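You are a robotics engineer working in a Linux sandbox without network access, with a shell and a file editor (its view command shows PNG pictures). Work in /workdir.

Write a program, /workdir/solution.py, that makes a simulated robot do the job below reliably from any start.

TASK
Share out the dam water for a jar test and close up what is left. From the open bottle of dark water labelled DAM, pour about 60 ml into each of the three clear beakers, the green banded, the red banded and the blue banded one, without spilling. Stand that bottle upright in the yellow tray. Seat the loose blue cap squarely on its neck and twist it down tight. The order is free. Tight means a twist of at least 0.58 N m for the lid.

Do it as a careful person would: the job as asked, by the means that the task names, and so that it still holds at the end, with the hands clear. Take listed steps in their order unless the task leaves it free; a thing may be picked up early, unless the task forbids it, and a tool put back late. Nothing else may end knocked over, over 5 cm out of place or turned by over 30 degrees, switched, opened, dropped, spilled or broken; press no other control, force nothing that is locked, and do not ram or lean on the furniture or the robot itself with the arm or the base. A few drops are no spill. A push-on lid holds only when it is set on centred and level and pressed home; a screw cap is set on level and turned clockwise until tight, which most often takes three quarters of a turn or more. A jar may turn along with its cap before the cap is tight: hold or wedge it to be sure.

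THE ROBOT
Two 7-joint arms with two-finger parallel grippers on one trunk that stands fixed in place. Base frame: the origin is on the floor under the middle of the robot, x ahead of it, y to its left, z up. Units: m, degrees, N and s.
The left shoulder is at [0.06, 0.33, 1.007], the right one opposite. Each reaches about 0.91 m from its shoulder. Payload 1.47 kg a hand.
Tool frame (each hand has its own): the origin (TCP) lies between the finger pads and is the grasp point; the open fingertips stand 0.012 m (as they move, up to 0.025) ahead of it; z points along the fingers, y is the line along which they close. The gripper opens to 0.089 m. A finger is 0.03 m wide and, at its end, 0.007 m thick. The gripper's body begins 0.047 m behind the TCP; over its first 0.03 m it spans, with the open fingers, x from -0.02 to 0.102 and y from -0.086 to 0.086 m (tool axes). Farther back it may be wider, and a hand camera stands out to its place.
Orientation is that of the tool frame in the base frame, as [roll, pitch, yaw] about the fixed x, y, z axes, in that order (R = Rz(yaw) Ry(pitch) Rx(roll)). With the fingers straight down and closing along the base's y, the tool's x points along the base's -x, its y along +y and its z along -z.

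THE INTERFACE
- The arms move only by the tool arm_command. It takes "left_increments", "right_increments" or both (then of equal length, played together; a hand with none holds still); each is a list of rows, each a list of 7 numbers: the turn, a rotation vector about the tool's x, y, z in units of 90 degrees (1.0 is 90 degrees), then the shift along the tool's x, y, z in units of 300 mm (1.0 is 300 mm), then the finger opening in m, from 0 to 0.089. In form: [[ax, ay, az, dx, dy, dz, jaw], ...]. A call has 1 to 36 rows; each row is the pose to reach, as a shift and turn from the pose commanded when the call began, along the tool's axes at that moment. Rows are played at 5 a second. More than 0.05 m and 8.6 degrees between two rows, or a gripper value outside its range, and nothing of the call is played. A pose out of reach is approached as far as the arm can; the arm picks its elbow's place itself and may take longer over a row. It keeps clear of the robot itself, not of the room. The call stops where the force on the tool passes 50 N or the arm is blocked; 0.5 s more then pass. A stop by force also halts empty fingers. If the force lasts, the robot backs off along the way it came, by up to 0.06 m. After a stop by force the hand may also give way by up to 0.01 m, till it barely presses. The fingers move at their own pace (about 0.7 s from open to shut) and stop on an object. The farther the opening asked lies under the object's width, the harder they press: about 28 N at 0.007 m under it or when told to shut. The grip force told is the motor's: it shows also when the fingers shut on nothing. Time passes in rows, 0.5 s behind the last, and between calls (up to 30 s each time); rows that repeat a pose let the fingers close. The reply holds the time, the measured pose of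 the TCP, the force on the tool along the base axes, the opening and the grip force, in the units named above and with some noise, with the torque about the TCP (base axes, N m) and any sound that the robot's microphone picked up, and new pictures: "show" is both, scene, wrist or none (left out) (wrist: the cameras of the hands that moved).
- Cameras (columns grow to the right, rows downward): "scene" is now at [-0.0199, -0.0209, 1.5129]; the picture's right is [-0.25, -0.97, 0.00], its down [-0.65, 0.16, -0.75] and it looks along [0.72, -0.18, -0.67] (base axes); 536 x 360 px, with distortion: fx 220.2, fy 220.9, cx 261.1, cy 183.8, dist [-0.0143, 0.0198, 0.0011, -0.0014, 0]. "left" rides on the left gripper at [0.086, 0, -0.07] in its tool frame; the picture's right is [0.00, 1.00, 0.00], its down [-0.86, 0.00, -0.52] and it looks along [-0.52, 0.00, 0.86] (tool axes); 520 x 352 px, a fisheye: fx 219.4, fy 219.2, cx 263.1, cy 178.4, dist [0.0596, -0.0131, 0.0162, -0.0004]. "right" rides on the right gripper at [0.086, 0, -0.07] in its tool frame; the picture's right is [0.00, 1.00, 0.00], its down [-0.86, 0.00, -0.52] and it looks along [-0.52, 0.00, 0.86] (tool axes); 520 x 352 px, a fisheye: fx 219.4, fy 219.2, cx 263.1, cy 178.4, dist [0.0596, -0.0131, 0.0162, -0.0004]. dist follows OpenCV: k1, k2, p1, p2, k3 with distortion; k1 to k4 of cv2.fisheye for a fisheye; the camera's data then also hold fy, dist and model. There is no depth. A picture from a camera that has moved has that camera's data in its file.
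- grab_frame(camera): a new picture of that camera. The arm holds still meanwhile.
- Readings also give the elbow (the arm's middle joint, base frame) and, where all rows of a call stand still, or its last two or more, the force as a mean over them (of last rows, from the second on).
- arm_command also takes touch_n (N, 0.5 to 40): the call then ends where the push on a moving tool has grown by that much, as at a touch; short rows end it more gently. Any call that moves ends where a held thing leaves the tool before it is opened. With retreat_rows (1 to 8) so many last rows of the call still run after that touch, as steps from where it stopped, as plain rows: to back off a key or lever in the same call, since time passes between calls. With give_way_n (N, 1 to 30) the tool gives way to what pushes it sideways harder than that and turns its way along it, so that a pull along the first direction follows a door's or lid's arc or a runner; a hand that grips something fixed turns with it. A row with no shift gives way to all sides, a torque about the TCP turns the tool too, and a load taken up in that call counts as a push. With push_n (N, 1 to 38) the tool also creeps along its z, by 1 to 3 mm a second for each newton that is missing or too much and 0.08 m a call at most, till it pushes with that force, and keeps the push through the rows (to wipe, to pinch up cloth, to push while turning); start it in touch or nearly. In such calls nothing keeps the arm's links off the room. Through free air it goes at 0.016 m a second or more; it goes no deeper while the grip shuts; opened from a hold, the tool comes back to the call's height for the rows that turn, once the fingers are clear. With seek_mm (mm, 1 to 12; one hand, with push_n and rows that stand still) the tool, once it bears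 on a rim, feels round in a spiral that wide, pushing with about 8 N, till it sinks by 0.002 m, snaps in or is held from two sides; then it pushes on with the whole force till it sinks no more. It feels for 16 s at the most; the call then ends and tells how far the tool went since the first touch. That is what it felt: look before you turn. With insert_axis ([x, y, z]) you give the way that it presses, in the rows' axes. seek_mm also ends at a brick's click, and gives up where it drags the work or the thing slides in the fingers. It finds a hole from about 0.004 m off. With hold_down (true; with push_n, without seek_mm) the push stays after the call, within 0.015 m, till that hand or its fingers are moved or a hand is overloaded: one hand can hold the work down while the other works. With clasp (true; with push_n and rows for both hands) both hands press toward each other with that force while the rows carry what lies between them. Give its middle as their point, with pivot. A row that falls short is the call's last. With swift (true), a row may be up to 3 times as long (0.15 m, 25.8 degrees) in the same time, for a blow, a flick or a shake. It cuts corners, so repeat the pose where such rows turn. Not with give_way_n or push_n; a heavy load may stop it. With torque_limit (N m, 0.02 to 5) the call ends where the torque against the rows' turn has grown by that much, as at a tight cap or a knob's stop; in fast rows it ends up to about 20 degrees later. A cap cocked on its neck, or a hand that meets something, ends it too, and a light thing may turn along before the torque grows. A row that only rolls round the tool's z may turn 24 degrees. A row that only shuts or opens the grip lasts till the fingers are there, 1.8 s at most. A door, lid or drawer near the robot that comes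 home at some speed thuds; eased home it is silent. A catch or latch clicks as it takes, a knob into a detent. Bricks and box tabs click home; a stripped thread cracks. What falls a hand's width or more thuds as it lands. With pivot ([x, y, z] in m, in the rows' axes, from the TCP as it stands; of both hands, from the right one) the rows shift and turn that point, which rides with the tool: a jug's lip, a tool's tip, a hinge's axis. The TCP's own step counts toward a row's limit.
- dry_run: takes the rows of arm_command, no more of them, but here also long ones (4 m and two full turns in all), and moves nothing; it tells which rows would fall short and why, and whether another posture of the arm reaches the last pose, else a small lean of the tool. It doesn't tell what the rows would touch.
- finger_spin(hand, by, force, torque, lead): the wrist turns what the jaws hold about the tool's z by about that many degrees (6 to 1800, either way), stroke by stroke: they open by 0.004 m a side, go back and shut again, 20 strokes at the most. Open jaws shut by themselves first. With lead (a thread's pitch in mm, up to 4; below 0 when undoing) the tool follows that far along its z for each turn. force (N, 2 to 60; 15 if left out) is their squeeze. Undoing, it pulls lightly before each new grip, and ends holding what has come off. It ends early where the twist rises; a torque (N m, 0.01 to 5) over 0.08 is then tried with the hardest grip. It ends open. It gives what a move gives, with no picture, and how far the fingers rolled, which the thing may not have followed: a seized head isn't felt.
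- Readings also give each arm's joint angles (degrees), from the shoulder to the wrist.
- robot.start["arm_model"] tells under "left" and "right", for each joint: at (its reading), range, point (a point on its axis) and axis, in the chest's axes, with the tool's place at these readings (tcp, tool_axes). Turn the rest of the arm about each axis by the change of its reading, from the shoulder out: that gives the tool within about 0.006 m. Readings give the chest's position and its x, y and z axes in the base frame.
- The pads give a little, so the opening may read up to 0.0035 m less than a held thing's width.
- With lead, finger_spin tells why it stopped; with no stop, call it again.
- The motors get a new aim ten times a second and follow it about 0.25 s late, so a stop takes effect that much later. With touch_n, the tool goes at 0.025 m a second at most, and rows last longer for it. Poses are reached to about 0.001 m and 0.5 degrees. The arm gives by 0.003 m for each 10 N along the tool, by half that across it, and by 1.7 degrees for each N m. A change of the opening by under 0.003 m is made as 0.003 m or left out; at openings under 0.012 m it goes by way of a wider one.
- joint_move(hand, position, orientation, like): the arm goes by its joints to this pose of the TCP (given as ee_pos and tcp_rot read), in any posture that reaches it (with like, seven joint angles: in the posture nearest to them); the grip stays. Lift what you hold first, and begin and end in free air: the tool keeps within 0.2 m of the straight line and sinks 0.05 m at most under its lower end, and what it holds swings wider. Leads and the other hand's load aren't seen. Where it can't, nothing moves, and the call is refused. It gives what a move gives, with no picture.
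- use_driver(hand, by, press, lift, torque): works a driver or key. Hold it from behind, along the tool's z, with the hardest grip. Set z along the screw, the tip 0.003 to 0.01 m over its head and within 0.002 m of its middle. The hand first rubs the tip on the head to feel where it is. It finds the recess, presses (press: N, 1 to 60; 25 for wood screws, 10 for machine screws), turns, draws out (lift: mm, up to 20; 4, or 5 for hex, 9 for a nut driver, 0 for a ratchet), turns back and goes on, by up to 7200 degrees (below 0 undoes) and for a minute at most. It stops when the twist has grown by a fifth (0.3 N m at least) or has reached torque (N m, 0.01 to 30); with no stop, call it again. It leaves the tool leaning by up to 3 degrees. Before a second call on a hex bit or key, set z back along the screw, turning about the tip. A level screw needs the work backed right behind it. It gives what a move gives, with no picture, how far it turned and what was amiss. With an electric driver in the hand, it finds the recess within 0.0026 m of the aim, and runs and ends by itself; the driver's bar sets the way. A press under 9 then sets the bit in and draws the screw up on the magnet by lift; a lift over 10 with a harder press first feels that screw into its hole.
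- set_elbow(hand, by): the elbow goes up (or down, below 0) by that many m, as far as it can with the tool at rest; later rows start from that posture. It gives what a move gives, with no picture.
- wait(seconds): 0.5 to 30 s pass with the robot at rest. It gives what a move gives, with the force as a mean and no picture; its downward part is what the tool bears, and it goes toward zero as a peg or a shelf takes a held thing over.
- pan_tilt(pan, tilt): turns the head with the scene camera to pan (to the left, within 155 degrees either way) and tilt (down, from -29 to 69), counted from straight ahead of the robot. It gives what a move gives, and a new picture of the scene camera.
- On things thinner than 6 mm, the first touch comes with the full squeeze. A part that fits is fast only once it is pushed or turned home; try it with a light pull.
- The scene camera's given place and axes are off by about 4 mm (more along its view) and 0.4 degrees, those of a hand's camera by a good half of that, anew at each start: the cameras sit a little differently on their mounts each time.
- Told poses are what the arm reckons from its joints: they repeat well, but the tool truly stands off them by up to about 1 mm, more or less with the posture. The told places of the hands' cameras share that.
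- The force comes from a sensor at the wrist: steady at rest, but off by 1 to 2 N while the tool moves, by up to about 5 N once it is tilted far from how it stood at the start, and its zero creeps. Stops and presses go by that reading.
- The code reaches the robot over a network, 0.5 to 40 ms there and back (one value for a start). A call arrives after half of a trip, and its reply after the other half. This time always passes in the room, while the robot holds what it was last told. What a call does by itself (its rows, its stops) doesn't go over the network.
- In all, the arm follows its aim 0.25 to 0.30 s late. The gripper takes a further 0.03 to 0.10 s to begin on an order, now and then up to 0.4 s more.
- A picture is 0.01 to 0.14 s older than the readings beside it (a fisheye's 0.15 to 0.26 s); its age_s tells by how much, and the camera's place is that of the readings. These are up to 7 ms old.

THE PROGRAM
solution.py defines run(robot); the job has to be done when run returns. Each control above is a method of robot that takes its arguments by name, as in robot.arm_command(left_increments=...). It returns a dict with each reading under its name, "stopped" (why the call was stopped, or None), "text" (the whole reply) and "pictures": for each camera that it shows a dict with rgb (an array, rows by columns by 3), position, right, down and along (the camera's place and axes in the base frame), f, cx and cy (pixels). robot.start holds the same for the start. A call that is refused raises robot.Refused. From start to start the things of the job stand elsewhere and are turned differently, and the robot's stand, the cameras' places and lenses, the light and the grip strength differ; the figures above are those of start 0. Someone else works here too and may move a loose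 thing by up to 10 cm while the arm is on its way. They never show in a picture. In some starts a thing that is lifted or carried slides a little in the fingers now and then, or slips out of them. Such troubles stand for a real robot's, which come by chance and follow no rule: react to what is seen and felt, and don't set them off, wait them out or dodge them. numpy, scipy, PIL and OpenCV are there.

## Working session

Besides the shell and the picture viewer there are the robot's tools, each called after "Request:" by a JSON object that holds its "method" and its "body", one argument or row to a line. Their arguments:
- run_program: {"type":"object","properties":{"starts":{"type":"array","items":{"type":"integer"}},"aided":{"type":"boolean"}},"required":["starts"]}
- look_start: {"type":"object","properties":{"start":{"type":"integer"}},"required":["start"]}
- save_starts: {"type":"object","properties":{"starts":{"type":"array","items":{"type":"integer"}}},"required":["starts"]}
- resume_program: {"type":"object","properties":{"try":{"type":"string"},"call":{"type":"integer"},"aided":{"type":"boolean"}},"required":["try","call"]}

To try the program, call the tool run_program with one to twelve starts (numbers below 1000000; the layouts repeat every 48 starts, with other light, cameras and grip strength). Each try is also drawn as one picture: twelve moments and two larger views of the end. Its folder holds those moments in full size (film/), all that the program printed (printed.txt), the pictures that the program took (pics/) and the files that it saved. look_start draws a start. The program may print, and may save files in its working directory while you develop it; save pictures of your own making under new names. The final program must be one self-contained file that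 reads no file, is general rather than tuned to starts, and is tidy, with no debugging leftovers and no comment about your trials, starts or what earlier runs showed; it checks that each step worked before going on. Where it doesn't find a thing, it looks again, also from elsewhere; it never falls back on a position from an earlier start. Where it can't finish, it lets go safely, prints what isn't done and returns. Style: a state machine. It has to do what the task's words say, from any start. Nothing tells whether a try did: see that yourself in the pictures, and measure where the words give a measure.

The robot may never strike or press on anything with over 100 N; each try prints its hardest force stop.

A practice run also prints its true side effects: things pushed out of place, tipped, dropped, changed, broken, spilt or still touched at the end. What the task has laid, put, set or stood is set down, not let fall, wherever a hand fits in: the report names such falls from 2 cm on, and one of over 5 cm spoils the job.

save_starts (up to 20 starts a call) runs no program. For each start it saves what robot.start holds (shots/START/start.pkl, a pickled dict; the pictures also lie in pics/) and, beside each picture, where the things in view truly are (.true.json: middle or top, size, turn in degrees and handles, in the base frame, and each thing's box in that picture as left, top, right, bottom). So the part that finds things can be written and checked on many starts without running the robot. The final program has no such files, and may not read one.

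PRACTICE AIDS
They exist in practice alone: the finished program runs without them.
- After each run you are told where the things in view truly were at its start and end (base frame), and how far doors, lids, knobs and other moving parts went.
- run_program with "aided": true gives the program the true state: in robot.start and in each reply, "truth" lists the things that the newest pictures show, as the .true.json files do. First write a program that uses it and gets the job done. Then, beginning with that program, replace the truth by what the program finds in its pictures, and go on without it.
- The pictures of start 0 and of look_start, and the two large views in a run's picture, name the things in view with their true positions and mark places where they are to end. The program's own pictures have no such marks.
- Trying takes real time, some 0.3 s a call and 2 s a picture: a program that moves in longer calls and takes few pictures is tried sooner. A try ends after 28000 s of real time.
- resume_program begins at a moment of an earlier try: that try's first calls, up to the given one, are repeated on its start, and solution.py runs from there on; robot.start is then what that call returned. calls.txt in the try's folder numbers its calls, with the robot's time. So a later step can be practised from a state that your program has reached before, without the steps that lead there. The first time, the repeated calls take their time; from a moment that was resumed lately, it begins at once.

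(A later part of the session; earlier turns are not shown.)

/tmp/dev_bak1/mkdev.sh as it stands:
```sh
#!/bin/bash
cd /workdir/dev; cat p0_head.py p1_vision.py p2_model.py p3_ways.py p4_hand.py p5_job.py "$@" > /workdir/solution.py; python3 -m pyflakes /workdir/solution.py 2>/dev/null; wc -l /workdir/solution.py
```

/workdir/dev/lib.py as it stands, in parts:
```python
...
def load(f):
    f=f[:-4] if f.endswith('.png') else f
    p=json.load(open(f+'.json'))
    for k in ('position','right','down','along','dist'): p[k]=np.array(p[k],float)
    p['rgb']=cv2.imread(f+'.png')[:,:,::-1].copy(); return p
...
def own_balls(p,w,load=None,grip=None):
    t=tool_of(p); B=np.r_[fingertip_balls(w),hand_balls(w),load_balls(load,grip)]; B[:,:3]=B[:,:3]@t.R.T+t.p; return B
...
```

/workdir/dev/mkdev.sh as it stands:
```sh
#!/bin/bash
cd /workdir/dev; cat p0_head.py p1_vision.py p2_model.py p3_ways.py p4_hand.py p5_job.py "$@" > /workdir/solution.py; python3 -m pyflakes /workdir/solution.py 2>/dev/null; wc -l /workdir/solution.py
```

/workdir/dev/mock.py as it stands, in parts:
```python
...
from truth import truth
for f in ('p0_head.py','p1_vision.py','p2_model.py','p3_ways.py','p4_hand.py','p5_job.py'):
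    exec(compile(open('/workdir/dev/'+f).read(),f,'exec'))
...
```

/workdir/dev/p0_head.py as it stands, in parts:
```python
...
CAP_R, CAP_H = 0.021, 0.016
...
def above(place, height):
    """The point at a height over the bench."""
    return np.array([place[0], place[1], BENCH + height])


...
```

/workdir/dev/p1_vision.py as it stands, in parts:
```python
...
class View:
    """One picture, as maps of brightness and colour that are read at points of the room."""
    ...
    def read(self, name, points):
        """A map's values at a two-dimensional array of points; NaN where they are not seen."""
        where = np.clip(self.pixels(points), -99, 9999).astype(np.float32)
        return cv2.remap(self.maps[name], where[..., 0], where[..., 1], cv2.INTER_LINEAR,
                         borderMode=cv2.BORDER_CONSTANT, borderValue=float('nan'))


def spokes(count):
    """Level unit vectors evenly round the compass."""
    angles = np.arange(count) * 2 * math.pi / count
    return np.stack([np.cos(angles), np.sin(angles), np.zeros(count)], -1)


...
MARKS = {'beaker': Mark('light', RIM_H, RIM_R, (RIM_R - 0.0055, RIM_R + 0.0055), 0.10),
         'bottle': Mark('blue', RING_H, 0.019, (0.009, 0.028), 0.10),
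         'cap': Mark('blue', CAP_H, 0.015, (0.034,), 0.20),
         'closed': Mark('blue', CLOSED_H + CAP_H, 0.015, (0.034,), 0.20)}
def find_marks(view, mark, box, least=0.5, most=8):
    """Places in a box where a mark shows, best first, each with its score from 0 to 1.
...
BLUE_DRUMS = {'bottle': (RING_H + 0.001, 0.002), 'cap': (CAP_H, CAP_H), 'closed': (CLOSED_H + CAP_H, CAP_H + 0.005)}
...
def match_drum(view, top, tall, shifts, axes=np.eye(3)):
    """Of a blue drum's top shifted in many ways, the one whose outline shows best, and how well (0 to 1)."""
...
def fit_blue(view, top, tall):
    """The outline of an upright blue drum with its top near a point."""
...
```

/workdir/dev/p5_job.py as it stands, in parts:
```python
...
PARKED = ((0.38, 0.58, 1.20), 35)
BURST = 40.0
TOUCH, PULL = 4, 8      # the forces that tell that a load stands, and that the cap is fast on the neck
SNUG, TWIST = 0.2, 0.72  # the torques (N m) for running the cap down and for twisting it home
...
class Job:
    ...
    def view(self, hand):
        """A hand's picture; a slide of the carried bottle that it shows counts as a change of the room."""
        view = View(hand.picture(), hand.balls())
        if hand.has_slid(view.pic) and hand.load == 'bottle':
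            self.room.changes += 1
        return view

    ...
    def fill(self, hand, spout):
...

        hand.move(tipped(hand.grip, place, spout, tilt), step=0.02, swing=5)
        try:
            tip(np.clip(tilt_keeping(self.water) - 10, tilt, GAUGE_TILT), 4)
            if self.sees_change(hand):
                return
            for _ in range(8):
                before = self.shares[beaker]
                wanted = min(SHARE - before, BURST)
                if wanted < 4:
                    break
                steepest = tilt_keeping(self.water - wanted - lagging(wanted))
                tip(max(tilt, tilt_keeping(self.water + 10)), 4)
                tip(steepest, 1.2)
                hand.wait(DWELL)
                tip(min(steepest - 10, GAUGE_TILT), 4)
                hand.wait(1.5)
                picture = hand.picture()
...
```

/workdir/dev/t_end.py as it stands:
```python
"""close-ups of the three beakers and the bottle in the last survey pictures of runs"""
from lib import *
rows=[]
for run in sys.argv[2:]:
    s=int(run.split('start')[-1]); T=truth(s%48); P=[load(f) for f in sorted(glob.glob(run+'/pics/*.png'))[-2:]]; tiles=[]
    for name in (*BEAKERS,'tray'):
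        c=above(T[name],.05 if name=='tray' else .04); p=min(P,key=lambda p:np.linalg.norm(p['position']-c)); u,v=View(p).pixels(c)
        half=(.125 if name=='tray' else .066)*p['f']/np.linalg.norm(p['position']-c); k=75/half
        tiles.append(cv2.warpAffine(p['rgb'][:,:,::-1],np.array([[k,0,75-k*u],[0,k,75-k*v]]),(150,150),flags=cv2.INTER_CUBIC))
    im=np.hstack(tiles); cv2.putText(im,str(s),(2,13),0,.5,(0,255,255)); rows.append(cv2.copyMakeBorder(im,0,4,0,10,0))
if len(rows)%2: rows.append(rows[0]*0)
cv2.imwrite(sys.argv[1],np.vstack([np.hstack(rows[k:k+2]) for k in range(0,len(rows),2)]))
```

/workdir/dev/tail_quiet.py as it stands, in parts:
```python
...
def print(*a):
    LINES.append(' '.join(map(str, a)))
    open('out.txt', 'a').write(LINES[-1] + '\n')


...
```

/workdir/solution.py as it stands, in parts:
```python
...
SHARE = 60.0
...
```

View /tmp/a.png

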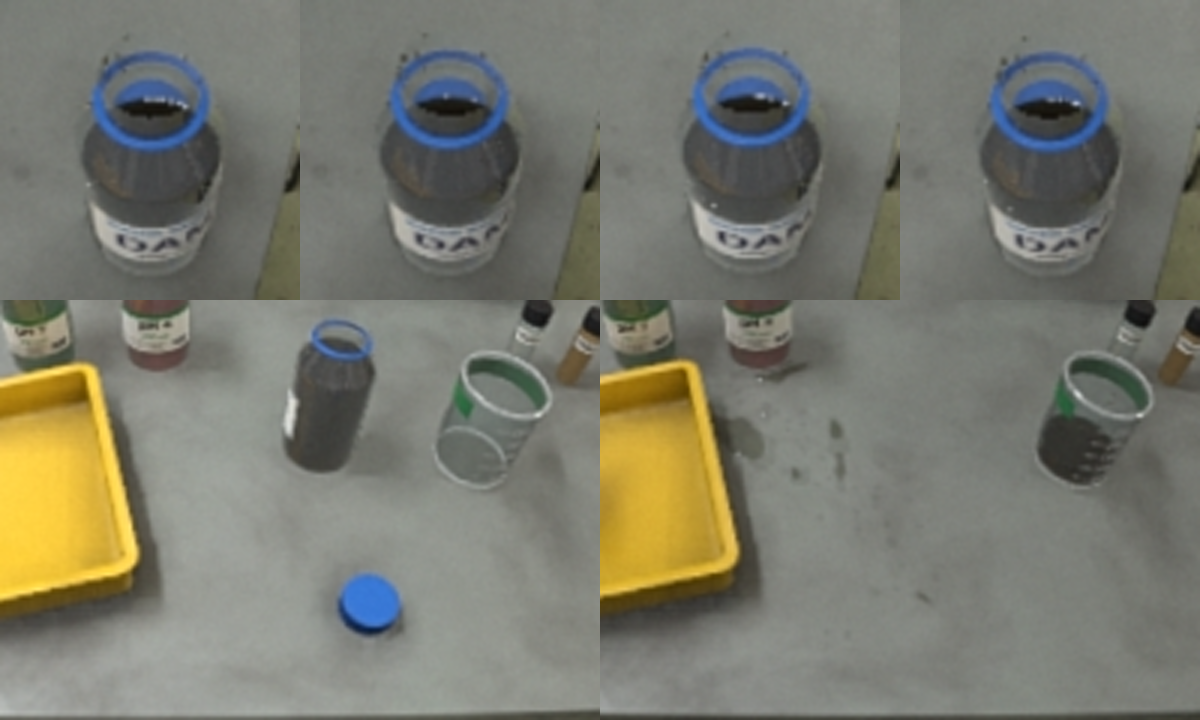

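```bash
cd /workdir/dev; cat > t_x.py <<'E'
from lib import *
import random
random.seed(int(sys.argv[1]))
fs=[f for r in ('026','028','029','050') for f in glob.glob(f'/workdir/runs/{r}_start*/pics/*.png') if 'scene' not in f]
random.shuffle(fs); fs=fs[:450]+(['/workdir/runs/050_start3057/pics/%s_left.png'%n for n in (166,169,181,184)] if sys.argv[1]=='0' else [])
out=[]
shifts = np.mgrid[-18:19:1.5, -18:19:1.5, 0:1].reshape(3, -1).T / 1000
for f in fs:
    p=load(f); view=View(p,own_balls(p,0.089)); box=(0.55,0.9,-.8,.8)
    for kind in MARKS:
        if kind=='beaker': continue
        height, tall = BLUE_DRUMS[kind]
        for place, sc in find_marks(view, MARKS[kind], box, least=0.45, most=5):
            top, score = match_drum(view, above(place, height), tall, shifts)
            o = fit_blue(view, top, tall)
            sized = abs(o.radius - CAP_R) < 0.002 + np.linalg.norm(top - view.eye) / view.pic['f']
            if not (sized and o.support>.45 and score>(0.45 if kind=='bottle' else .72)): continue
            a=(view.read('blue', o.centre + spokes(12) * np.array([0.003, 0.009])[:, None, None])>.12).mean()
            b=(view.read('blue', o.centre + spokes(12) * np.array([0.005, 0.009, 0.013])[:, None, None])>.12).mean()
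            c=(view.read('blue', o.centre + spokes(24) * np.array([0.007, 0.013])[:, None, None])>.12).mean()
            out.append((kind,a,b,c,f))
pickle.dump(out,open(f'/tmp/solid{sys.argv[1]}.pkl','wb'))
E
python3 t_x.py 0 & python3 t_x.py 1; wait
python3 - <<'E'
import pickle,numpy as np
o=pickle.load(open('/tmp/solid0.pkl','rb'))+pickle.load(open('/tmp/solid1.pkl','rb'))
for kind in ('bottle','cap','closed'):
    A=np.array([x[1:4] for x in o if x[0]==kind]); print(kind,len(A))
    for k in range(3): print('  ',np.histogram(A[:,k],np.arange(0,1.11,.1)-.001)[0])
for x in o:
    if len({v>.7 for v in x[1:4]})>1: print(x[0],np.round(x[1:4],2),x[4][14:])
E
```

```text
bottle 352
   [329   7   6   0   1   3   1   4   0   0   1]
   [288  29  14   9   5   6   0   0   0   0   1]
   [270  31  18  20   8   4   0   0   0   0   1]
cap 200
   [  0   2   0   1   0   0   0   0   3   2 192]
   [  0   0   2   0   1   0   0   3   2   8 184]
   [  0   0   0   2   1   0   1   2   2   8 184]
closed 165
   [  0   0   1   1   1   0   0   1   3   0 158]
   [  0   0   0   0   3   0   1   1   2   2 156]
   [  0   0   0   0   3   0   2   1   1   2 156]
cap [0.83 0.72 0.69] 050_start3056/pics/012_left.png
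closed [0.79 0.67 0.67] 028_start3027/pics/108_right.png
closed [0.83 0.78 0.67] 050_start3058/pics/000_right.png
bottle [0.71 0.47 0.4 ] 050_start3057/pics/166_left.png
bottle [0.75 0.5  0.42] 050_start3057/pics/169_left.png
bottle [0.71 0.47 0.4 ] 050_start3057/pics/181_left.png
bottle [0.75 0.5  0.42] 050_start3057/pics/169_left.png
```

```bash
cd /workdir/dev; python3 - <<'E'
s=open('p1_vision.py').read()
old="""spokes(12) * np.array([0.003, 0.009])[:, None, None])
        solid = (middle > 0.12).mean() > 0.7"""
new="""spokes(24) * np.array([0.007, 0.013])[:, None, None])
        solid = (middle > 0.12).mean() > 0.62"""
assert old in s
open('p1_vision.py','w').write(s.replace(old,new))
E
./mkdev.sh; cp ../solution.py clean_v8.py; diff clean_v7.py clean_v8.py
```

```text
1694 /workdir/solution.py
377,378c377,378
<         middle = view.read('blue', outline.centre + spokes(12) * np.array([0.003, 0.009])[:, None, None])
<         solid = (middle > 0.12).mean() > 0.7
---
>         middle = view.read('blue', outline.centre + spokes(24) * np.array([0.007, 0.013])[:, None, None])
>         solid = (middle > 0.12).mean() > 0.62
```

Request:
{"method": "run_program", "body": {
  "starts": [4043,3060,3061,3062,3063,3064,3065,3066,3067,3068,3069,3070]
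}}

```text
start 4043: the program ran to its end; ended at 378 s after 209 calls; force stops 0; side effects: none; picture: runs/051_start4043/film.png
truly, at the start (base frame, m): sample bottle middle [0.784, 0.282, 0.946], turned -147.0 degrees; green banded beaker middle [0.594, -0.029, 0.925], turned -155.0 degrees; red banded beaker middle [0.758, -0.348, 0.925], turned -77.0 degrees; blue banded beaker middle [0.731, -0.093, 0.925], turned -155.0 degrees; yellow fittings tray top [0.715, 0.497, 0.883], turned -172.0 degrees
truly, at the end (base frame, m): sample bottle middle [0.719, 0.501, 0.95], turned -96.0 degrees; green banded beaker middle [0.594, -0.029, 0.925], turned -155.0 degrees; red banded beaker middle [0.758, -0.348, 0.925], turned -77.0 degrees; blue banded beaker middle [0.731, -0.093, 0.925], turned -155.0 degrees; yellow fittings tray top [0.715, 0.497, 0.883], turned -172.0 degrees; lid middle [0.719, 0.501, 1.013], turned 105.0 degrees; fittings tray middle [0.715, 0.497, 0.9], turned -172.0 degrees
truly, parts that move: acidity meter read button slides from 0 (shut) to 3 (open) mm: -0 at the start, -0 to -0 on the way, -0 at the end; acidity meter power button slides from 0 (shut) to 3 (open) mm: -0 at the start, -0 to -0 on the way, -0 at the end; vials drawer slides from 0 (shut) to 368 (open) mm: 0 at the start, 0 to 0 on the way, 0 at the end; turbidity meter power button slides from 0 (shut) to 3 (open) mm: -0 at the start, -0 to -0 on the way, -0 at the end; electrode arm slides from 0 (shut) to 90 (open) mm: 0.1 at the start, 0.1 to 0.1 on the way, 0.1 at the end; ball valve handle turns from 0 (shut) to 90 (open) degrees: -0 at the start, -0 to -0 on the way, -0 at the end; turbidity meter read button slides from 0 (shut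) to 3 (open) mm: -0 at the start, -0 to -0 on the way, -0 at the end; turbidity meter zero button slides from 0 (shut) to 3 (open) mm: -0 at the start, -0 to -0 on the way, -0 at the end
survey
take_bottle
pour
  the blue beaker has 13 ml
  the blue beaker has 58 ml
pour
set_down
take_bottle
pour
  the red beaker has 41 ml
  the red beaker has 62 ml
pour
  the green beaker has 42 ml
  the green beaker has 56 ml
  the green beaker has 58 ml
pour
set_down
take_cap
steady_bottle
seat_cap
tighten
  the cap bears a twist of 0.71 N m
leave_bottle
take_bottle
stand_in_tray
survey
Done.

start 3060: the program ran to its end; ended at 397 s after 225 calls; force stops 0; side effects: none; picture: runs/051_start3060/film.png
truly, at the start (base frame, m): sample bottle middle [0.681, 0.102, 0.946], turned -40.0 degrees; green banded beaker middle [0.671, -0.184, 0.925], turned 97.0 degrees; red banded beaker middle [0.679, -0.48, 0.925], turned 64.0 degrees; blue banded beaker middle [0.645, -0.298, 0.925], turned 164.0 degrees; yellow fittings tray top [0.721, 0.317, 0.883], turned -72.0 degrees
truly, at the end (base frame, m): sample bottle middle [0.718, 0.311, 0.95], turned -11.0 degrees; green banded beaker middle [0.671, -0.184, 0.925], turned 97.0 degrees; red banded beaker middle [0.679, -0.48, 0.925], turned 64.0 degrees; blue banded beaker middle [0.645, -0.298, 0.925], turned 164.0 degrees; yellow fittings tray top [0.721, 0.317, 0.883], turned -72.0 degrees; lid middle [0.718, 0.311, 1.013], turned -47.0 degrees; fittings tray middle [0.721, 0.317, 0.9], turned -72.0 degrees
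truly, parts that move: ball valve handle turns from 0 (shut) to 90 (open) degrees: -0 at the start, -0 to -0 on the way, -0 at the end; turbidity meter zero button slides from 0 (shut) to 3 (open) mm: -0 at the start, -0 to -0 on the way, -0 at the end; elbows drawer slides from 0 (shut) to 368 (open) mm: 0 at the start, 0 to 0 on the way, 0 at the end; turbidity meter read button slides from 0 (shut) to 3 (open) mm: -0 at the start, -0 to -0 on the way, -0 at the end; turbidity meter power button slides from 0 (shut) to 3 (open) mm: -0 at the start, -0 to -0 on the way, -0 at the end; acidity meter read button slides from 0 (shut) to 3 (open) mm: -0 at the start, -0 to -0 on the way, -0 at the end; vials drawer slides from 0 (shut) to 368 (open) mm: 0 at the start, 0 to 0 on the way, 0 at the end; acidity meter power button slides from 0 (shut) to 3 (open) mm: -0 at the start, -0 to -0 on the way, -0 at the end
survey
take_bottle
pour
  the bottle has slid by 14 mm
pour
  the bottle has slid by 5 mm
pour
  the bottle has slid too far and has to be gripped anew
recover
survey
take_bottle
pour
  the blue beaker has 11 ml
  the blue beaker has 57 ml
pour
  the green beaker has 41 ml
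  the green beaker has 61 ml
pour
  the red beaker has 46 ml
  the red beaker has 57 ml
pour
set_down
  the bottle has slid by 4 mm
set_down
take_cap
steady_bottle
seat_cap
tighten
  the cap bears a twist of 0.80 N m
leave_bottle
take_bottle
stand_in_tray
survey
Done.

start 3061: the program ran to its end; ended at 339 s after 190 calls; force stops 0; side effects: none; picture: runs/051_start3061/film.png
truly, at the start (base frame, m): sample bottle middle [0.766, 0.278, 0.946], turned -127.0 degrees; green banded beaker middle [0.787, 0.053, 0.925], turned -91.0 degrees; red banded beaker middle [0.706, -0.158, 0.925], turned -111.0 degrees; blue banded beaker middle [0.615, -0.048, 0.925], turned 52.0 degrees; yellow fittings tray top [0.694, 0.547, 0.883], turned -127.0 degrees
truly, at the end (base frame, m): sample bottle middle [0.691, 0.55, 0.95], turned -87.0 degrees; green banded beaker middle [0.787, 0.053, 0.925], turned -91.0 degrees; red banded beaker middle [0.706, -0.158, 0.925], turned -111.0 degrees; blue banded beaker middle [0.615, -0.048, 0.925], turned 52.0 degrees; yellow fittings tray top [0.694, 0.547, 0.883], turned -127.0 degrees; lid middle [0.691, 0.55, 1.013], turned -97.0 degrees
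truly, parts that move: acidity meter read button slides from 0 (shut) to 3 (open) mm: -0 at the start, -0 to -0 on the way, -0 at the end; acidity meter power button slides from 0 (shut) to 3 (open) mm: -0 at the start, -0 to -0 on the way, -0 at the end; turbidity meter power button slides from 0 (shut) to 3 (open) mm: -0 at the start, -0 to -0 on the way, -0 at the end; electrode arm slides from 0 (shut) to 90 (open) mm: 0.1 at the start, 0.1 to 0.1 on the way, 0.1 at the end; ball valve handle turns from 0 (shut) to 90 (open) degrees: -0 at the start, -0 to -0 on the way, -0 at the end; turbidity meter read button slides from 0 (shut) to 3 (open) mm: -0 at the start, -0 to -0 on the way, -0 at the end; turbidity meter lid turns from 0 (shut) to 100 (open) degrees: -0 at the start, -0 to -0 on the way, -0 at the end; pump rollers turns from 0 (shut) to 360 (open) degrees: -0 at the start, -0 to -0 on the way, -0 at the end
survey
take_bottle
pour
  the red beaker has 13 ml
  the red beaker has 56 ml
  the red beaker has 64 ml
pour
  the green beaker has 37 ml
  the green beaker has 62 ml
pour
  the bottle has slid by 2 mm
pour
  the blue beaker has 38 ml
  the blue beaker has 59 ml
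pour
set_down
take_cap
steady_bottle
seat_cap
  the cap has slid by 3 mm
tighten
  the cap bears a twist of 0.71 N m
leave_bottle
take_bottle
stand_in_tray
survey
Done.

start 3062: the program ran to its end; ended at 318 s after 179 calls; force stops 0; side effects: none; picture: runs/051_start3062/film.png
truly, at the start (base frame, m): sample bottle middle [0.649, 0.025, 0.946], turned -84.0 degrees; green banded beaker middle [0.785, -0.04, 0.925], turned 127.0 degrees; red banded beaker middle [0.742, -0.233, 0.925], turned -148.0 degrees; blue banded beaker middle [0.613, 0.136, 0.925], turned -77.0 degrees; yellow fittings tray top [0.648, 0.573, 0.883], turned 93.0 degrees
truly, at the end (base frame, m): sample bottle middle [0.643, 0.572, 0.95], turned -49.0 degrees; green banded beaker middle [0.785, -0.04, 0.925], turned 127.0 degrees; red banded beaker middle [0.742, -0.233, 0.925], turned -148.0 degrees; blue banded beaker middle [0.613, 0.136, 0.925], turned -77.0 degrees; yellow fittings tray top [0.648, 0.573, 0.883], turned 93.0 degrees; lid middle [0.643, 0.572, 1.013], turned 79.0 degrees; fittings tray middle [0.648, 0.573, 0.9], turned 93.0 degrees
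truly, parts that move: ball valve handle turns from 0 (shut) to 90 (open) degrees: -0 at the start, -0 to -0 on the way, -0 at the end; turbidity meter read button slides from 0 (shut) to 3 (open) mm: -0 at the start, -0 to -0 on the way, -0 at the end; turbidity meter zero button slides from 0 (shut) to 3 (open) mm: -0 at the start, -0 to -0 on the way, -0 at the end; turbidity meter power button slides from 0 (shut) to 3 (open) mm: -0 at the start, -0 to -0 on the way, -0 at the end; pump rollers turns from 0 (shut) to 360 (open) degrees: -0 at the start, -0 to -0 on the way, -0 at the end; dosing pump dose dial turns from 0 (shut) to 120 (open) degrees: -0 at the start, -0 to -0 on the way, -0 at the end; elbows drawer slides from 0 (shut) to 368 (open) mm: 0 at the start, 0 to 0 on the way, 0 at the end; vials drawer slides from 0 (shut) to 368 (open) mm: 0 at the start, 0 to 0 on the way, 0 at the end
survey
take_bottle
pour
  the green beaker has 19 ml
  the green beaker has 59 ml
pour
  the red beaker has 37 ml
  the red beaker has 56 ml
pour
  the blue beaker has 43 ml
  the blue beaker has 60 ml
pour
set_down
take_cap
steady_bottle
seat_cap
tighten
  the cap bears a twist of 0.66 N m
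leave_bottle
take_bottle
stand_in_tray
survey
Done.

start 3063: the program ran to its end; ended at 423 s after 239 calls; force stops 0; side effects: none; picture: runs/051_start3063/film.png
truly, at the start (base frame, m): sample bottle middle [0.788, -0.04, 0.946], turned -110.0 degrees; green banded beaker middle [0.584, -0.1, 0.925], turned -9.0 degrees; red banded beaker middle [0.637, -0.492, 0.925], turned 7.0 degrees; blue banded beaker middle [0.59, -0.339, 0.925], turned -159.0 degrees; yellow fittings tray top [0.694, 0.243, 0.883], turned 51.0 degrees; lid middle [0.63, -0.024, 0.888], turned 0.0 degrees
truly, at the end (base frame, m): sample bottle middle [0.702, 0.252, 0.95], turned -123.0 degrees; green banded beaker middle [0.584, -0.1, 0.925], turned -9.0 degrees; red banded beaker middle [0.637, -0.492, 0.925], turned 7.0 degrees; blue banded beaker middle [0.59, -0.339, 0.925], turned -159.0 degrees; yellow fittings tray top [0.694, 0.243, 0.883], turned 51.0 degrees; lid middle [0.702, 0.252, 1.013], turned 64.0 degrees; fittings tray middle [0.694, 0.243, 0.9], turned 51.0 degrees
truly, parts that move: ball valve handle turns from 0 (shut) to 90 (open) degrees: -0 at the start, -0 to -0 on the way, -0 at the end; turbidity meter read button slides from 0 (shut) to 3 (open) mm: -0 at the start, -0 to -0 on the way, -0 at the end; turbidity meter zero button slides from 0 (shut) to 3 (open) mm: -0 at the start, -0 to -0 on the way, -0 at the end; elbows drawer slides from 0 (shut) to 368 (open) mm: 0 at the start, 0 to 0 on the way, 0 at the end; pump rollers turns from 0 (shut) to 360 (open) degrees: -0 at the start, -0 to -0 on the way, -0 at the end; dosing pump dose dial turns from 0 (shut) to 120 (open) degrees: -0 at the start, -0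 to -0 on the way, -0 at the end; turbidity meter power button slides from 0 (shut) to 3 (open) mm: -0 at the start, -0 to -0 on the way, -0 at the end; acidity meter read button slides from 0 (shut) to 3 (open) mm: -0 at the start, -0 to -0 on the way, -0 at the end
survey
take_bottle
pour
  the red beaker has 15 ml
  the red beaker has 55 ml
  the red beaker has 61 ml
pour
  the bottle has slid by 9 mm
pour
  the bottle has slid by 6 mm
pour
  the green beaker has 38 ml
  the green beaker has 61 ml
pour
  the blue beaker has 25 ml
  the bottle has slid by 2 mm
pour
  the bottle has slid too far and has to be gripped anew
recover
  the bottle has slid by 3 mm
recover
survey
take_bottle
pour
  the blue beaker has 62 ml
pour
set_down
take_cap
steady_bottle
seat_cap
seat_cap
tighten
  the cap bears a twist of 0.72 N m
leave_bottle
take_bottle
stand_in_tray
survey
Done.

start 3064: the program ran to its end; ended at 340 s after 190 calls; force stops 0; side effects: none; picture: runs/051_start3064/film.png
truly, at the start (base frame, m): sample bottle middle [0.716, 0.16, 0.946], turned -80.0 degrees; green banded beaker middle [0.744, -0.018, 0.925], turned -76.0 degrees; red banded beaker middle [0.795, -0.23, 0.925], turned 95.0 degrees; blue banded beaker middle [0.588, -0.034, 0.925], turned 108.0 degrees; yellow fittings tray top [0.692, 0.366, 0.883], turned -160.0 degrees
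truly, at the end (base frame, m): sample bottle middle [0.697, 0.37, 0.95], turned -91.0 degrees; green banded beaker middle [0.744, -0.018, 0.925], turned -76.0 degrees; red banded beaker middle [0.795, -0.23, 0.925], turned 95.0 degrees; blue banded beaker middle [0.588, -0.034, 0.925], turned 108.0 degrees; yellow fittings tray top [0.692, 0.366, 0.883], turned -160.0 degrees; lid middle [0.697, 0.37, 1.013], turned -153.0 degrees; fittings tray middle [0.692, 0.366, 0.9], turned -160.0 degrees
truly, parts that move: turbidity meter power button slides from 0 (shut) to 3 (open) mm: -0 at the start, -0 to -0 on the way, -0 at the end; turbidity meter zero button slides from 0 (shut) to 3 (open) mm: -0 at the start, -0 to -0 on the way, -0 at the end; ball valve handle turns from 0 (shut) to 90 (open) degrees: -0 at the start, -0 to -0 on the way, -0 at the end; pump rollers turns from 0 (shut) to 360 (open) degrees: -0 at the start, -0 to -0 on the way, -0 at the end; dosing pump dose dial turns from 0 (shut) to 120 (open) degrees: -0 at the start, -0 to -0 on the way, -0 at the end; elbows drawer slides from 0 (shut) to 368 (open) mm: 0 at the start, 0 to 0 on the way, 0 at the end; turbidity meter read button slides from 0 (shut) to 3 (open) mm: -0 at the start, -0 to -0 on the way, -0 at the end; left glassware cupboard door turns from 0 (shut) to 100 (open) degrees: 0 at the start, 0 to 0 on the way, 0 at the end
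survey
take_bottle
pour
  the red beaker has 9 ml
  the red beaker has 53 ml
  the red beaker has 59 ml
pour
  the green beaker has 49 ml
  the green beaker has 58 ml
pour
  the blue beaker has 39 ml
  the blue beaker has 59 ml
pour
set_down
take_cap
steady_bottle
seat_cap
  the cap has slid by 2 mm
tighten
  the cap bears a twist of 0.65 N m
leave_bottle
take_bottle
stand_in_tray
  the bottle has slid by 3 mm
stand_in_tray
survey
Done.

start 3065: the program ran to its end; ended at 397 s after 225 calls; force stops 0; side effects: none; picture: runs/051_start3065/film.png
truly, at the start (base frame, m): sample bottle middle [0.769, -0.175, 0.946], turned 14.0 degrees; green banded beaker middle [0.662, -0.339, 0.925], turned -137.0 degrees; red banded beaker middle [0.666, -0.562, 0.925], turned 74.0 degrees; blue banded beaker middle [0.639, -0.22, 0.925], turned 167.0 degrees; yellow fittings tray top [0.634, 0.128, 0.883], turned 91.0 degrees; lid middle [0.63, -0.101, 0.888], turned 0.0 degrees; fittings tray middle [0.634, 0.128, 0.9], turned 91.0 degrees
truly, at the end (base frame, m): sample bottle middle [0.647, 0.116, 0.95], turned 62.0 degrees; green banded beaker middle [0.662, -0.339, 0.925], turned -137.0 degrees; red banded beaker middle [0.666, -0.562, 0.925], turned 74.0 degrees; blue banded beaker middle [0.639, -0.22, 0.925], turned 167.0 degrees; yellow fittings tray top [0.634, 0.128, 0.883], turned 91.0 degrees; lid middle [0.647, 0.116, 1.013], turned 34.0 degrees; fittings tray middle [0.634, 0.128, 0.9], turned 91.0 degrees
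truly, parts that move: ball valve handle turns from 0 (shut) to 90 (open) degrees: -0 at the start, -0 to -0 on the way, -0 at the end; turbidity meter read button slides from 0 (shut) to 3 (open) mm: -0 at the start, -0 to -0 on the way, -0 at the end; turbidity meter zero button slides from 0 (shut) to 3 (open) mm: -0 at the start, -0 to -0 on the way, -0 at the end; pump rollers turns from 0 (shut) to 360 (open) degrees: -0 at the start, -0 to -0 on the way, -0 at the end; elbows drawer slides from 0 (shut) to 368 (open) mm: 0 at the start, 0 to 0 on the way, 0 at the end; vials drawer slides from 0 (shut) to 368 (open) mm: 0 at the start, 0 to 0 on the way, 0 at the end; turbidity meter power button slides from 0 (shut) to 3 (open) mm: -0 at the start, -0 to -0 on the way, -0 at the end
survey
take_bottle
  the bottle has slid by 42 mm
pour
  the bottle has slid too far and has to be gripped anew
recover
survey
take_bottle
pour
  the red beaker has 16 ml
  the red beaker has 59 ml
pour
  the blue beaker has 34 ml
  the blue beaker has 52 ml
  the blue beaker has 56 ml
  the blue beaker has 58 ml
pour
  the green beaker has 39 ml
  the green beaker has 62 ml
pour
set_down
  the bottle has slid by 3 mm
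set_down
take_cap
steady_bottle
seat_cap
tighten
  the cap bears a twist of 0.70 N m
leave_bottle
take_bottle
stand_in_tray
survey
Done.

start 3066: the program ran to its end; ended at 330 s after 187 calls; force stops 0; side effects: none; picture: runs/051_start3066/film.png
truly, at the start (base frame, m): sample bottle middle [0.78, -0.074, 0.946], turned 104.0 degrees; green banded beaker middle [0.637, -0.159, 0.925], turned 80.0 degrees; red banded beaker middle [0.631, -0.277, 0.925], turned -99.0 degrees; blue banded beaker middle [0.733, -0.262, 0.925], turned 171.0 degrees; yellow fittings tray top [0.709, 0.312, 0.883], turned -2.0 degrees; lid middle [0.63, 0.028, 0.888], turned 0.0 degrees
truly, at the end (base frame, m): sample bottle middle [0.715, 0.317, 0.95], turned 135.0 degrees; green banded beaker middle [0.637, -0.159, 0.925], turned 80.0 degrees; red banded beaker middle [0.631, -0.277, 0.925], turned -99.0 degrees; blue banded beaker middle [0.733, -0.262, 0.925], turned 171.0 degrees; yellow fittings tray top [0.709, 0.312, 0.883], turned -2.0 degrees; lid middle [0.715, 0.317, 1.013], turned -55.0 degrees; fittings tray middle [0.709, 0.312, 0.9], turned -2.0 degrees
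truly, parts that move: ball valve handle turns from 0 (shut) to 90 (open) degrees: -0 at the start, -0 to -0 on the way, -0 at the end; turbidity meter read button slides from 0 (shut) to 3 (open) mm: -0 at the start, -0 to -0 on the way, -0 at the end; turbidity meter zero button slides from 0 (shut) to 3 (open) mm: -0 at the start, -0 to -0 on the way, -0 at the end; elbows drawer slides from 0 (shut) to 368 (open) mm: 0 at the start, 0 to 0 on the way, 0 at the end; pump rollers turns from 0 (shut) to 360 (open) degrees: -0 at the start, -0 to -0 on the way, -0 at the end; acidity meter read button slides from 0 (shut) to 3 (open) mm: -0 at the start, -0 to -0 on the way, -0 at the end; turbidity meter power button slides from 0 (shut) to 3 (open) mm: -0 at the start, -0 to -0 on the way, -0 at the end; electrode arm slides from 0 (shut) to 90 (open) mm: 0.1 at the start, 0.1 to 0.1 on the way, 0.1 at the end
survey
take_bottle
pour
  the red beaker has 13 ml
  the red beaker has 53 ml
  the red beaker has 59 ml
pour
  the blue beaker has 39 ml
  the blue beaker has 61 ml
pour
  the green beaker has 40 ml
  the green beaker has 60 ml
pour
set_down
take_cap
steady_bottle
seat_cap
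tighten
  the cap bears a twist of 0.65 N m
leave_bottle
take_bottle
stand_in_tray
survey
Done.

start 3067: the program ran to its end; ended at 343 s after 197 calls; force stops 0; side effects: none; picture: runs/051_start3067/film.png
truly, at the start (base frame, m): sample bottle middle [0.745, -0.185, 0.946], turned 35.0 degrees; green banded beaker middle [0.613, -0.148, 0.925], turned 67.0 degrees; red banded beaker middle [0.631, -0.587, 0.925], turned -5.0 degrees; blue banded beaker middle [0.591, -0.331, 0.925], turned 79.0 degrees; yellow fittings tray top [0.681, 0.31, 0.883], turned 91.0 degrees; lid middle [0.63, -0.065, 0.888], turned 0.0 degrees
truly, at the end (base frame, m): sample bottle middle [0.688, 0.325, 0.95], turned 59.0 degrees; green banded beaker middle [0.613, -0.148, 0.925], turned 67.0 degrees; red banded beaker middle [0.631, -0.587, 0.925], turned -5.0 degrees; blue banded beaker middle [0.591, -0.331, 0.925], turned 79.0 degrees; yellow fittings tray top [0.681, 0.31, 0.883], turned 91.0 degrees; lid middle [0.688, 0.325, 1.013], turned 103.0 degrees; fittings tray middle [0.681, 0.31, 0.9], turned 91.0 degrees
truly, parts that move: ball valve handle turns from 0 (shut) to 90 (open) degrees: -0 at the start, -0 to -0 on the way, -0 at the end; pump rollers turns from 0 (shut) to 360 (open) degrees: -0 at the start, -0 to -0 on the way, -0 at the end; turbidity meter read button slides from 0 (shut) to 3 (open) mm: -0 at the start, -0 to -0 on the way, -0 at the end; turbidity meter zero button slides from 0 (shut) to 3 (open) mm: -0 at the start, -0 to -0 on the way, -0 at the end; elbows drawer slides from 0 (shut) to 368 (open) mm: 0 at the start, 0 to 0 on the way, 0 at the end; turbidity meter power button slides from 0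 (shut) to 3 (open) mm: -0 at the start, -0 to -0 on the way, -0 at the end; acidity meter read button slides from 0 (shut) to 3 (open) mm: -0 at the start, -0 to -0 on the way, -0 at the end; vials drawer slides from 0 (shut) to 368 (open) mm: 0 at the start, 0 to 0 on the way, 0 at the end
survey
take_bottle
pour
  the red beaker has 16 ml
  the red beaker has 52 ml
  the red beaker has 61 ml
pour
  the green beaker has 41 ml
  the green beaker has 62 ml
pour
  the bottle has slid by 5 mm
pour
  the blue beaker has 45 ml
  the blue beaker has 60 ml
pour
set_down
  the bottle has slid by 6 mm
set_down
take_cap
steady_bottle
seat_cap
tighten
  the cap bears a twist of 0.67 N m
leave_bottle
take_bottle
  the bottle has slid by 38 mm
stand_in_tray
  the bottle has slid by 5 mm
stand_in_tray
  the bottle has slid by 3 mm
stand_in_tray
survey
Done.

start 3068: the program ran to its end; ended at 333 s after 188 calls; force stops 0; side effects: none; picture: runs/051_start3068/film.png
truly, at the start (base frame, m): sample bottle middle [0.782, 0.138, 0.946], turned -2.0 degrees; green banded beaker middle [0.801, -0.236, 0.925], turned -58.0 degrees; red banded beaker middle [0.686, -0.444, 0.925], turned -162.0 degrees; blue banded beaker middle [0.756, -0.015, 0.925], turned -123.0 degrees; yellow fittings tray top [0.751, 0.386, 0.883], turned -124.0 degrees
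truly, at the end (base frame, m): sample bottle middle [0.754, 0.389, 0.95], turned 15.0 degrees; green banded beaker middle [0.801, -0.236, 0.925], turned -58.0 degrees; red banded beaker middle [0.686, -0.444, 0.925], turned -162.0 degrees; blue banded beaker middle [0.756, -0.015, 0.925], turned -123.0 degrees; yellow fittings tray top [0.751, 0.386, 0.883], turned -124.0 degrees; lid middle [0.754, 0.389, 1.013], turned 97.0 degrees; fittings tray middle [0.751, 0.386, 0.9], turned -124.0 degrees
truly, parts that move: turbidity meter power button slides from 0 (shut) to 3 (open) mm: -0 at the start, -0 to -0 on the way, -0 at the end; turbidity meter zero button slides from 0 (shut) to 3 (open) mm: -0 at the start, -0 to -0 on the way, -0 at the end; ball valve handle turns from 0 (shut) to 90 (open) degrees: -0 at the start, -0 to -0 on the way, -0 at the end; elbows drawer slides from 0 (shut) to 368 (open) mm: 0 at the start, 0 to 0 on the way, 0 at the end; pump rollers turns from 0 (shut) to 360 (open) degrees: -0 at the start, -0 to -0 on the way, -0 at the end; dosing pump dose dial turns from 0 (shut) to 120 (open) degrees: -0 at the start, -0 to -0 on the way, -0 at the end; turbidity meter read button slides from 0 (shut) to 3 (open) mm: -0 at the start, -0 to -0 on the way, -0 at the end; acidity meter read button slides from 0 (shut) to 3 (open) mm: -0 at the start, -0 to -0 on the way, -0 at the end
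survey
take_bottle
pour
  the red beaker has 13 ml
  the red beaker has 60 ml
pour
  the green beaker has 39 ml
  the green beaker has 60 ml
pour
  the bottle has slid by 3 mm
pour
  the bottle has slid by 4 mm
pour
  the blue beaker has 47 ml
  the blue beaker has 56 ml
pour
set_down
take_cap
steady_bottle
seat_cap
tighten
  the cap bears a twist of 0.66 N m
leave_bottle
take_bottle
stand_in_tray
survey
Done.

start 3069: the program ran to its end; ended at 327 s after 182 calls; force stops 0; side effects: none; picture: runs/051_start3069/film.png
truly, at the start (base frame, m): sample bottle middle [0.662, -0.071, 0.946], turned 5.0 degrees; green banded beaker middle [0.761, -0.105, 0.925], turned 70.0 degrees; red banded beaker middle [0.697, -0.488, 0.925], turned 7.0 degrees; blue banded beaker middle [0.611, -0.309, 0.925], turned 168.0 degrees; yellow fittings tray top [0.711, 0.341, 0.883], turned 105.0 degrees; lid middle [0.63, 0.013, 0.888], turned 0.0 degrees
truly, at the end (base frame, m): sample bottle middle [0.723, 0.352, 0.95], turned 47.0 degrees; green banded beaker middle [0.761, -0.105, 0.925], turned 70.0 degrees; red banded beaker middle [0.697, -0.488, 0.925], turned 7.0 degrees; blue banded beaker middle [0.611, -0.309, 0.925], turned 168.0 degrees; yellow fittings tray top [0.711, 0.341, 0.883], turned 105.0 degrees; lid middle [0.723, 0.352, 1.013], turned 168.0 degrees; fittings tray middle [0.711, 0.341, 0.9], turned 105.0 degrees
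truly, parts that move: ball valve handle turns from 0 (shut) to 90 (open) degrees: -0 at the start, -0 to -0 on the way, -0 at the end; turbidity meter read button slides from 0 (shut) to 3 (open) mm: -0 at the start, -0 to -0 on the way, -0 at the end; turbidity meter zero button slides from 0 (shut) to 3 (open) mm: -0 at the start, -0 to -0 on the way, -0 at the end; elbows drawer slides from 0 (shut) to 368 (open) mm: 0 at the start, 0 to 0 on the way, 0 at the end; pump rollers turns from 0 (shut) to 360 (open) degrees: -0 at the start, -0 to -0 on the way, -0 at the end; turbidity meter power button slides from 0 (shut) to 3 (open) mm: -0 at the start, -0 to -0 on the way, -0 at the end; acidity meter read button slides from 0 (shut) to 3 (open) mm: -0 at the start, -0 to -0 on the way, -0 at the end; acidity meter power button slides from 0 (shut) to 3 (open) mm: -0 at the start, -0 to -0 on the way, -0 at the end
survey
take_bottle
pour
  the red beaker has 15 ml
  the red beaker has 71 ml
pour
  the bottle has slid by 3 mm
pour
  the green beaker has 41 ml
  the green beaker has 62 ml
pour
  the blue beaker has 38 ml
  the blue beaker has 62 ml
pour
set_down
take_cap
steady_bottle
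seat_cap
tighten
  the cap bears a twist of 0.85 N m
leave_bottle
take_bottle
stand_in_tray
survey
Done.

start 3070: the program ran to its end; ended at 299 s after 178 calls; force stops 0; side effects: none; picture: runs/051_start3070/film.png
truly, at the start (base frame, m): sample bottle middle [0.801, -0.156, 0.946], turned 30.0 degrees; green banded beaker middle [0.759, -0.435, 0.925], turned -6.0 degrees; red banded beaker middle [0.637, -0.483, 0.925], turned 33.0 degrees; blue banded beaker middle [0.682, -0.311, 0.925], turned 50.0 degrees; yellow fittings tray top [0.721, 0.172, 0.883], turned 118.0 degrees
truly, at the end (base frame, m): sample bottle middle [0.724, 0.173, 0.95], turned 67.0 degrees; green banded beaker middle [0.759, -0.435, 0.925], turned -6.0 degrees; red banded beaker middle [0.637, -0.483, 0.925], turned 33.0 degrees; blue banded beaker middle [0.682, -0.311, 0.925], turned 50.0 degrees; yellow fittings tray top [0.721, 0.172, 0.883], turned 118.0 degrees; lid middle [0.724, 0.173, 1.013], turned 158.0 degrees; fittings tray middle [0.721, 0.172, 0.9], turned 118.0 degrees
truly, parts that move: ball valve handle turns from 0 (shut) to 90 (open) degrees: -0 at the start, -0 to -0 on the way, -0 at the end; turbidity meter read button slides from 0 (shut) to 3 (open) mm: -0 at the start, -0 to -0 on the way, -0 at the end; turbidity meter zero button slides from 0 (shut) to 3 (open) mm: -0 at the start, -0 to -0 on the way, -0 at the end; elbows drawer slides from 0 (shut) to 368 (open) mm: 0 at the start, 0 to 0 on the way, 0 at the end; pump rollers turns from 0 (shut) to 360 (open) degrees: -0 at the start, -0 to -0 on the way, -0 at the end; dosing pump dose dial turns from 0 (shut) to 120 (open) degrees: -0 at the start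, -0 to -0 on the way, -0 at the end; turbidity meter power button slides from 0 (shut) to 3 (open) mm: -0 at the start, -0 to -0 on the way, -0 at the end; acidity meter read button slides from 0 (shut) to 3 (open) mm: -0 at the start, -0 to -0 on the way, -0 at the end
survey
take_bottle
pour
  the red beaker has 11 ml
  the red beaker has 57 ml
pour
  the green beaker has 40 ml
  the green beaker has 58 ml
pour
  the blue beaker has 41 ml
  the blue beaker has 60 ml
pour
set_down
take_cap
steady_bottle
seat_cap
  the cap has slid by 10 mm
tighten
  the cap bears a twist of 0.74 N m
leave_bottle
take_bottle
stand_in_tray
survey
Done.
```

```bash
cd /workdir/dev; python3 - <<'E'
import glob,re,numpy as np
rows=[];fin=[]
for r in ('025','026','028','029','043','050','051'):
  for f in sorted(glob.glob(f'/workdir/runs/{r}_start*/printed.txt')):
    sh={};n=0
    for l in open(f):
        m=re.match(r'\s+the (\w+) beaker has (\d+) ml',l)
        if m:
            b,v=m[1],int(m[2]); before=sh.get(b,0); w=min(60-before,40); rows.append((n,before,w,v-before,v,f[14:27])); sh[b]=v; n+=1
    fin+=[(v,f[14:27]) for v in sh.values()]
def st(name,sel):
    e=np.array([x[3]-x[2] for x in rows if sel(x)]); print(name,len(e),'mean %.1f sd %.1f min %d max %d'%(e.mean(),e.std(),e.min(),e.max()))
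st('first',lambda x:x[0]==0)
st('second',lambda x:x[0]==1)
st('fresh 40',lambda x:x[0]>1 and x[1]==0)
st('top 25-40',lambda x:x[0]>1 and x[1]>0 and x[2]>=25)
st('top 15-25',lambda x:x[0]>1 and 15<=x[2]<25)
st('top 9-15',lambda x:x[0]>1 and 9<=x[2]<15)
st('top <9',lambda x:x[0]>1 and x[2]<9)
v=np.array([x[0] for x in fin]); print(len(v),np.unique(v,return_counts=True))
print([x for x in rows if x[4]>=65])
E
cat t_gauge.py; ls ../runs/051_start3069/pics | grep png | head -24 | tr '\n' ' '; python3 t_gauge.py ../runs/051_start3069
```

```text
first 72 mean -27.4 sd 3.1 min -40 max -14
second 72 mean 3.5 sd 7.3 min -30 max 18
fresh 40 143 mean 0.6 sd 4.0 min -15 max 10
top 25-40 15 mean 0.7 sd 4.2 min -8 max 9
top 15-25 119 mean -0.3 sd 2.6 min -8 max 7
top 9-15 16 mean -0.2 sd 3.0 min -4 max 5
top <9 38 mean -0.0 sd 2.6 min -4 max 7
216 (array([56, 57, 58, 59, 60, 61, 62, 63, 64, 65, 66, 67, 71]), array([13, 23, 34, 29, 31, 31, 21, 12, 10,  4,  5,  2,  1]))
[(1, 15, 40, 50, 65, '026_start2042'), (1, 11, 40, 55, 66, '026_start2045'), (4, 43, 17, 23, 66, '026_start2058'), (2, 21, 39, 44, 65, '028_start3024'), (3, 47, 13, 18, 65, '028_start3026'), (1, 11, 40, 55, 66, '028_start3028'), (2, 55, 5, 11, 66, '029_start3039'), (4, 39, 21, 27, 66, '029_start3041'), (3, 56, 4, 11, 67, '029_start3046'), (5, 47, 13, 18, 65, '029_start3046'), (4, 42, 18, 25, 67, '050_start3054'), (1, 15, 40, 56, 71, '051_start3069')]
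from lib import *
run=sys.argv[1]; T=truth(int(run.split('start')[-1])%48); keep=[]
for f in sorted(glob.glob(run+'/pics/*.png')):
    if '/000_' in f: continue
    p=load(f); fr=frame_of(p,CARRY_GRIPS[0][0]); tilt=math.degrees(math.acos(np.clip(fr.R[2,2],-1,1)))
    if 42<tilt<80 and abs(tool_of(p).R[2,1])>.4:
        b=min(BEAKERS,key=lambda b:apart(T[b],fr.p+fr.R[:,2]*MOUTH_H)); v=View(p,own_balls(p,.058,'bottle',CARRY_GRIPS[0][0])); rim=fit_rim(v,T[b]); w=see_water(v,T[b])
        print(os.path.basename(f),b,'tilt %.0f rim %.2f r %.1f'%(tilt,rim.support,rim.radius*1e3),w and round(w,1))
000_left.png 000_right.png 000_scene.png 004_right.png 005_left.png 009_right.png 012_right.png 015_right.png 017_right.png 019_right.png 022_right.png 028_right.png 031_right.png 039_right.png 046_right.png 054_right.png 060_right.png 063_right.png 071_right.png 079_right.png 085_right.png 088_right.png 096_right.png 103_right.png 039_right.png red tilt 56 rim 0.85 r 35.7 14.6
046_right.png red tilt 63 rim 0.84 r 35.9 71.3
063_right.png green tilt 62 rim 0.82 r 35.7 0.8
071_right.png green tilt 69 rim 0.77 r 36.0 40.7
079_right.png green tilt 71 rim 0.73 r 36.0 61.9
088_right.png blue tilt 70 rim 0.73 r 35.3 0.1
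096_right.png blue tilt 74 rim 0.68 r 35.3 37.9
103_right.png blue tilt 74 rim 0.66 r 35.2 62.2
```

```bash
cd /workdir/dev; python3 t_end.py /tmp/end.png ../runs/051_start*; python3 - <<'E'
s=open('p5_job.py').read()
old="BURST = 40.0\n"
new="BURST, SMALL = 0.65, 20  # a burst aims at this part of the water that is missing, or at all of a small amount\n"
assert old in s; s=s.replace(old,new)
old="""                wanted = min(SHARE - before, BURST)
"""
new="""                wanted = min(SHARE - before, max(BURST * (SHARE - before), SMALL))
"""
assert old in s; s=s.replace(old,new)
open('p5_job.py','w').write(s)
E
./mkdev.sh; cp ../solution.py clean_v9.py; diff clean_v8.py clean_v9.py; grep -n "BURST\|SMALL" mock.py
```

```text
1694 /workdir/solution.py
1068c1068
< BURST = 40.0
---
> BURST, SMALL = 0.65, 20  # a burst aims at this part of the water that is missing, or at all of a small amount
1504c1504
<                 wanted = min(SHARE - before, BURST)
---
>                 wanted = min(SHARE - before, max(BURST * (SHARE - before), SMALL))
```

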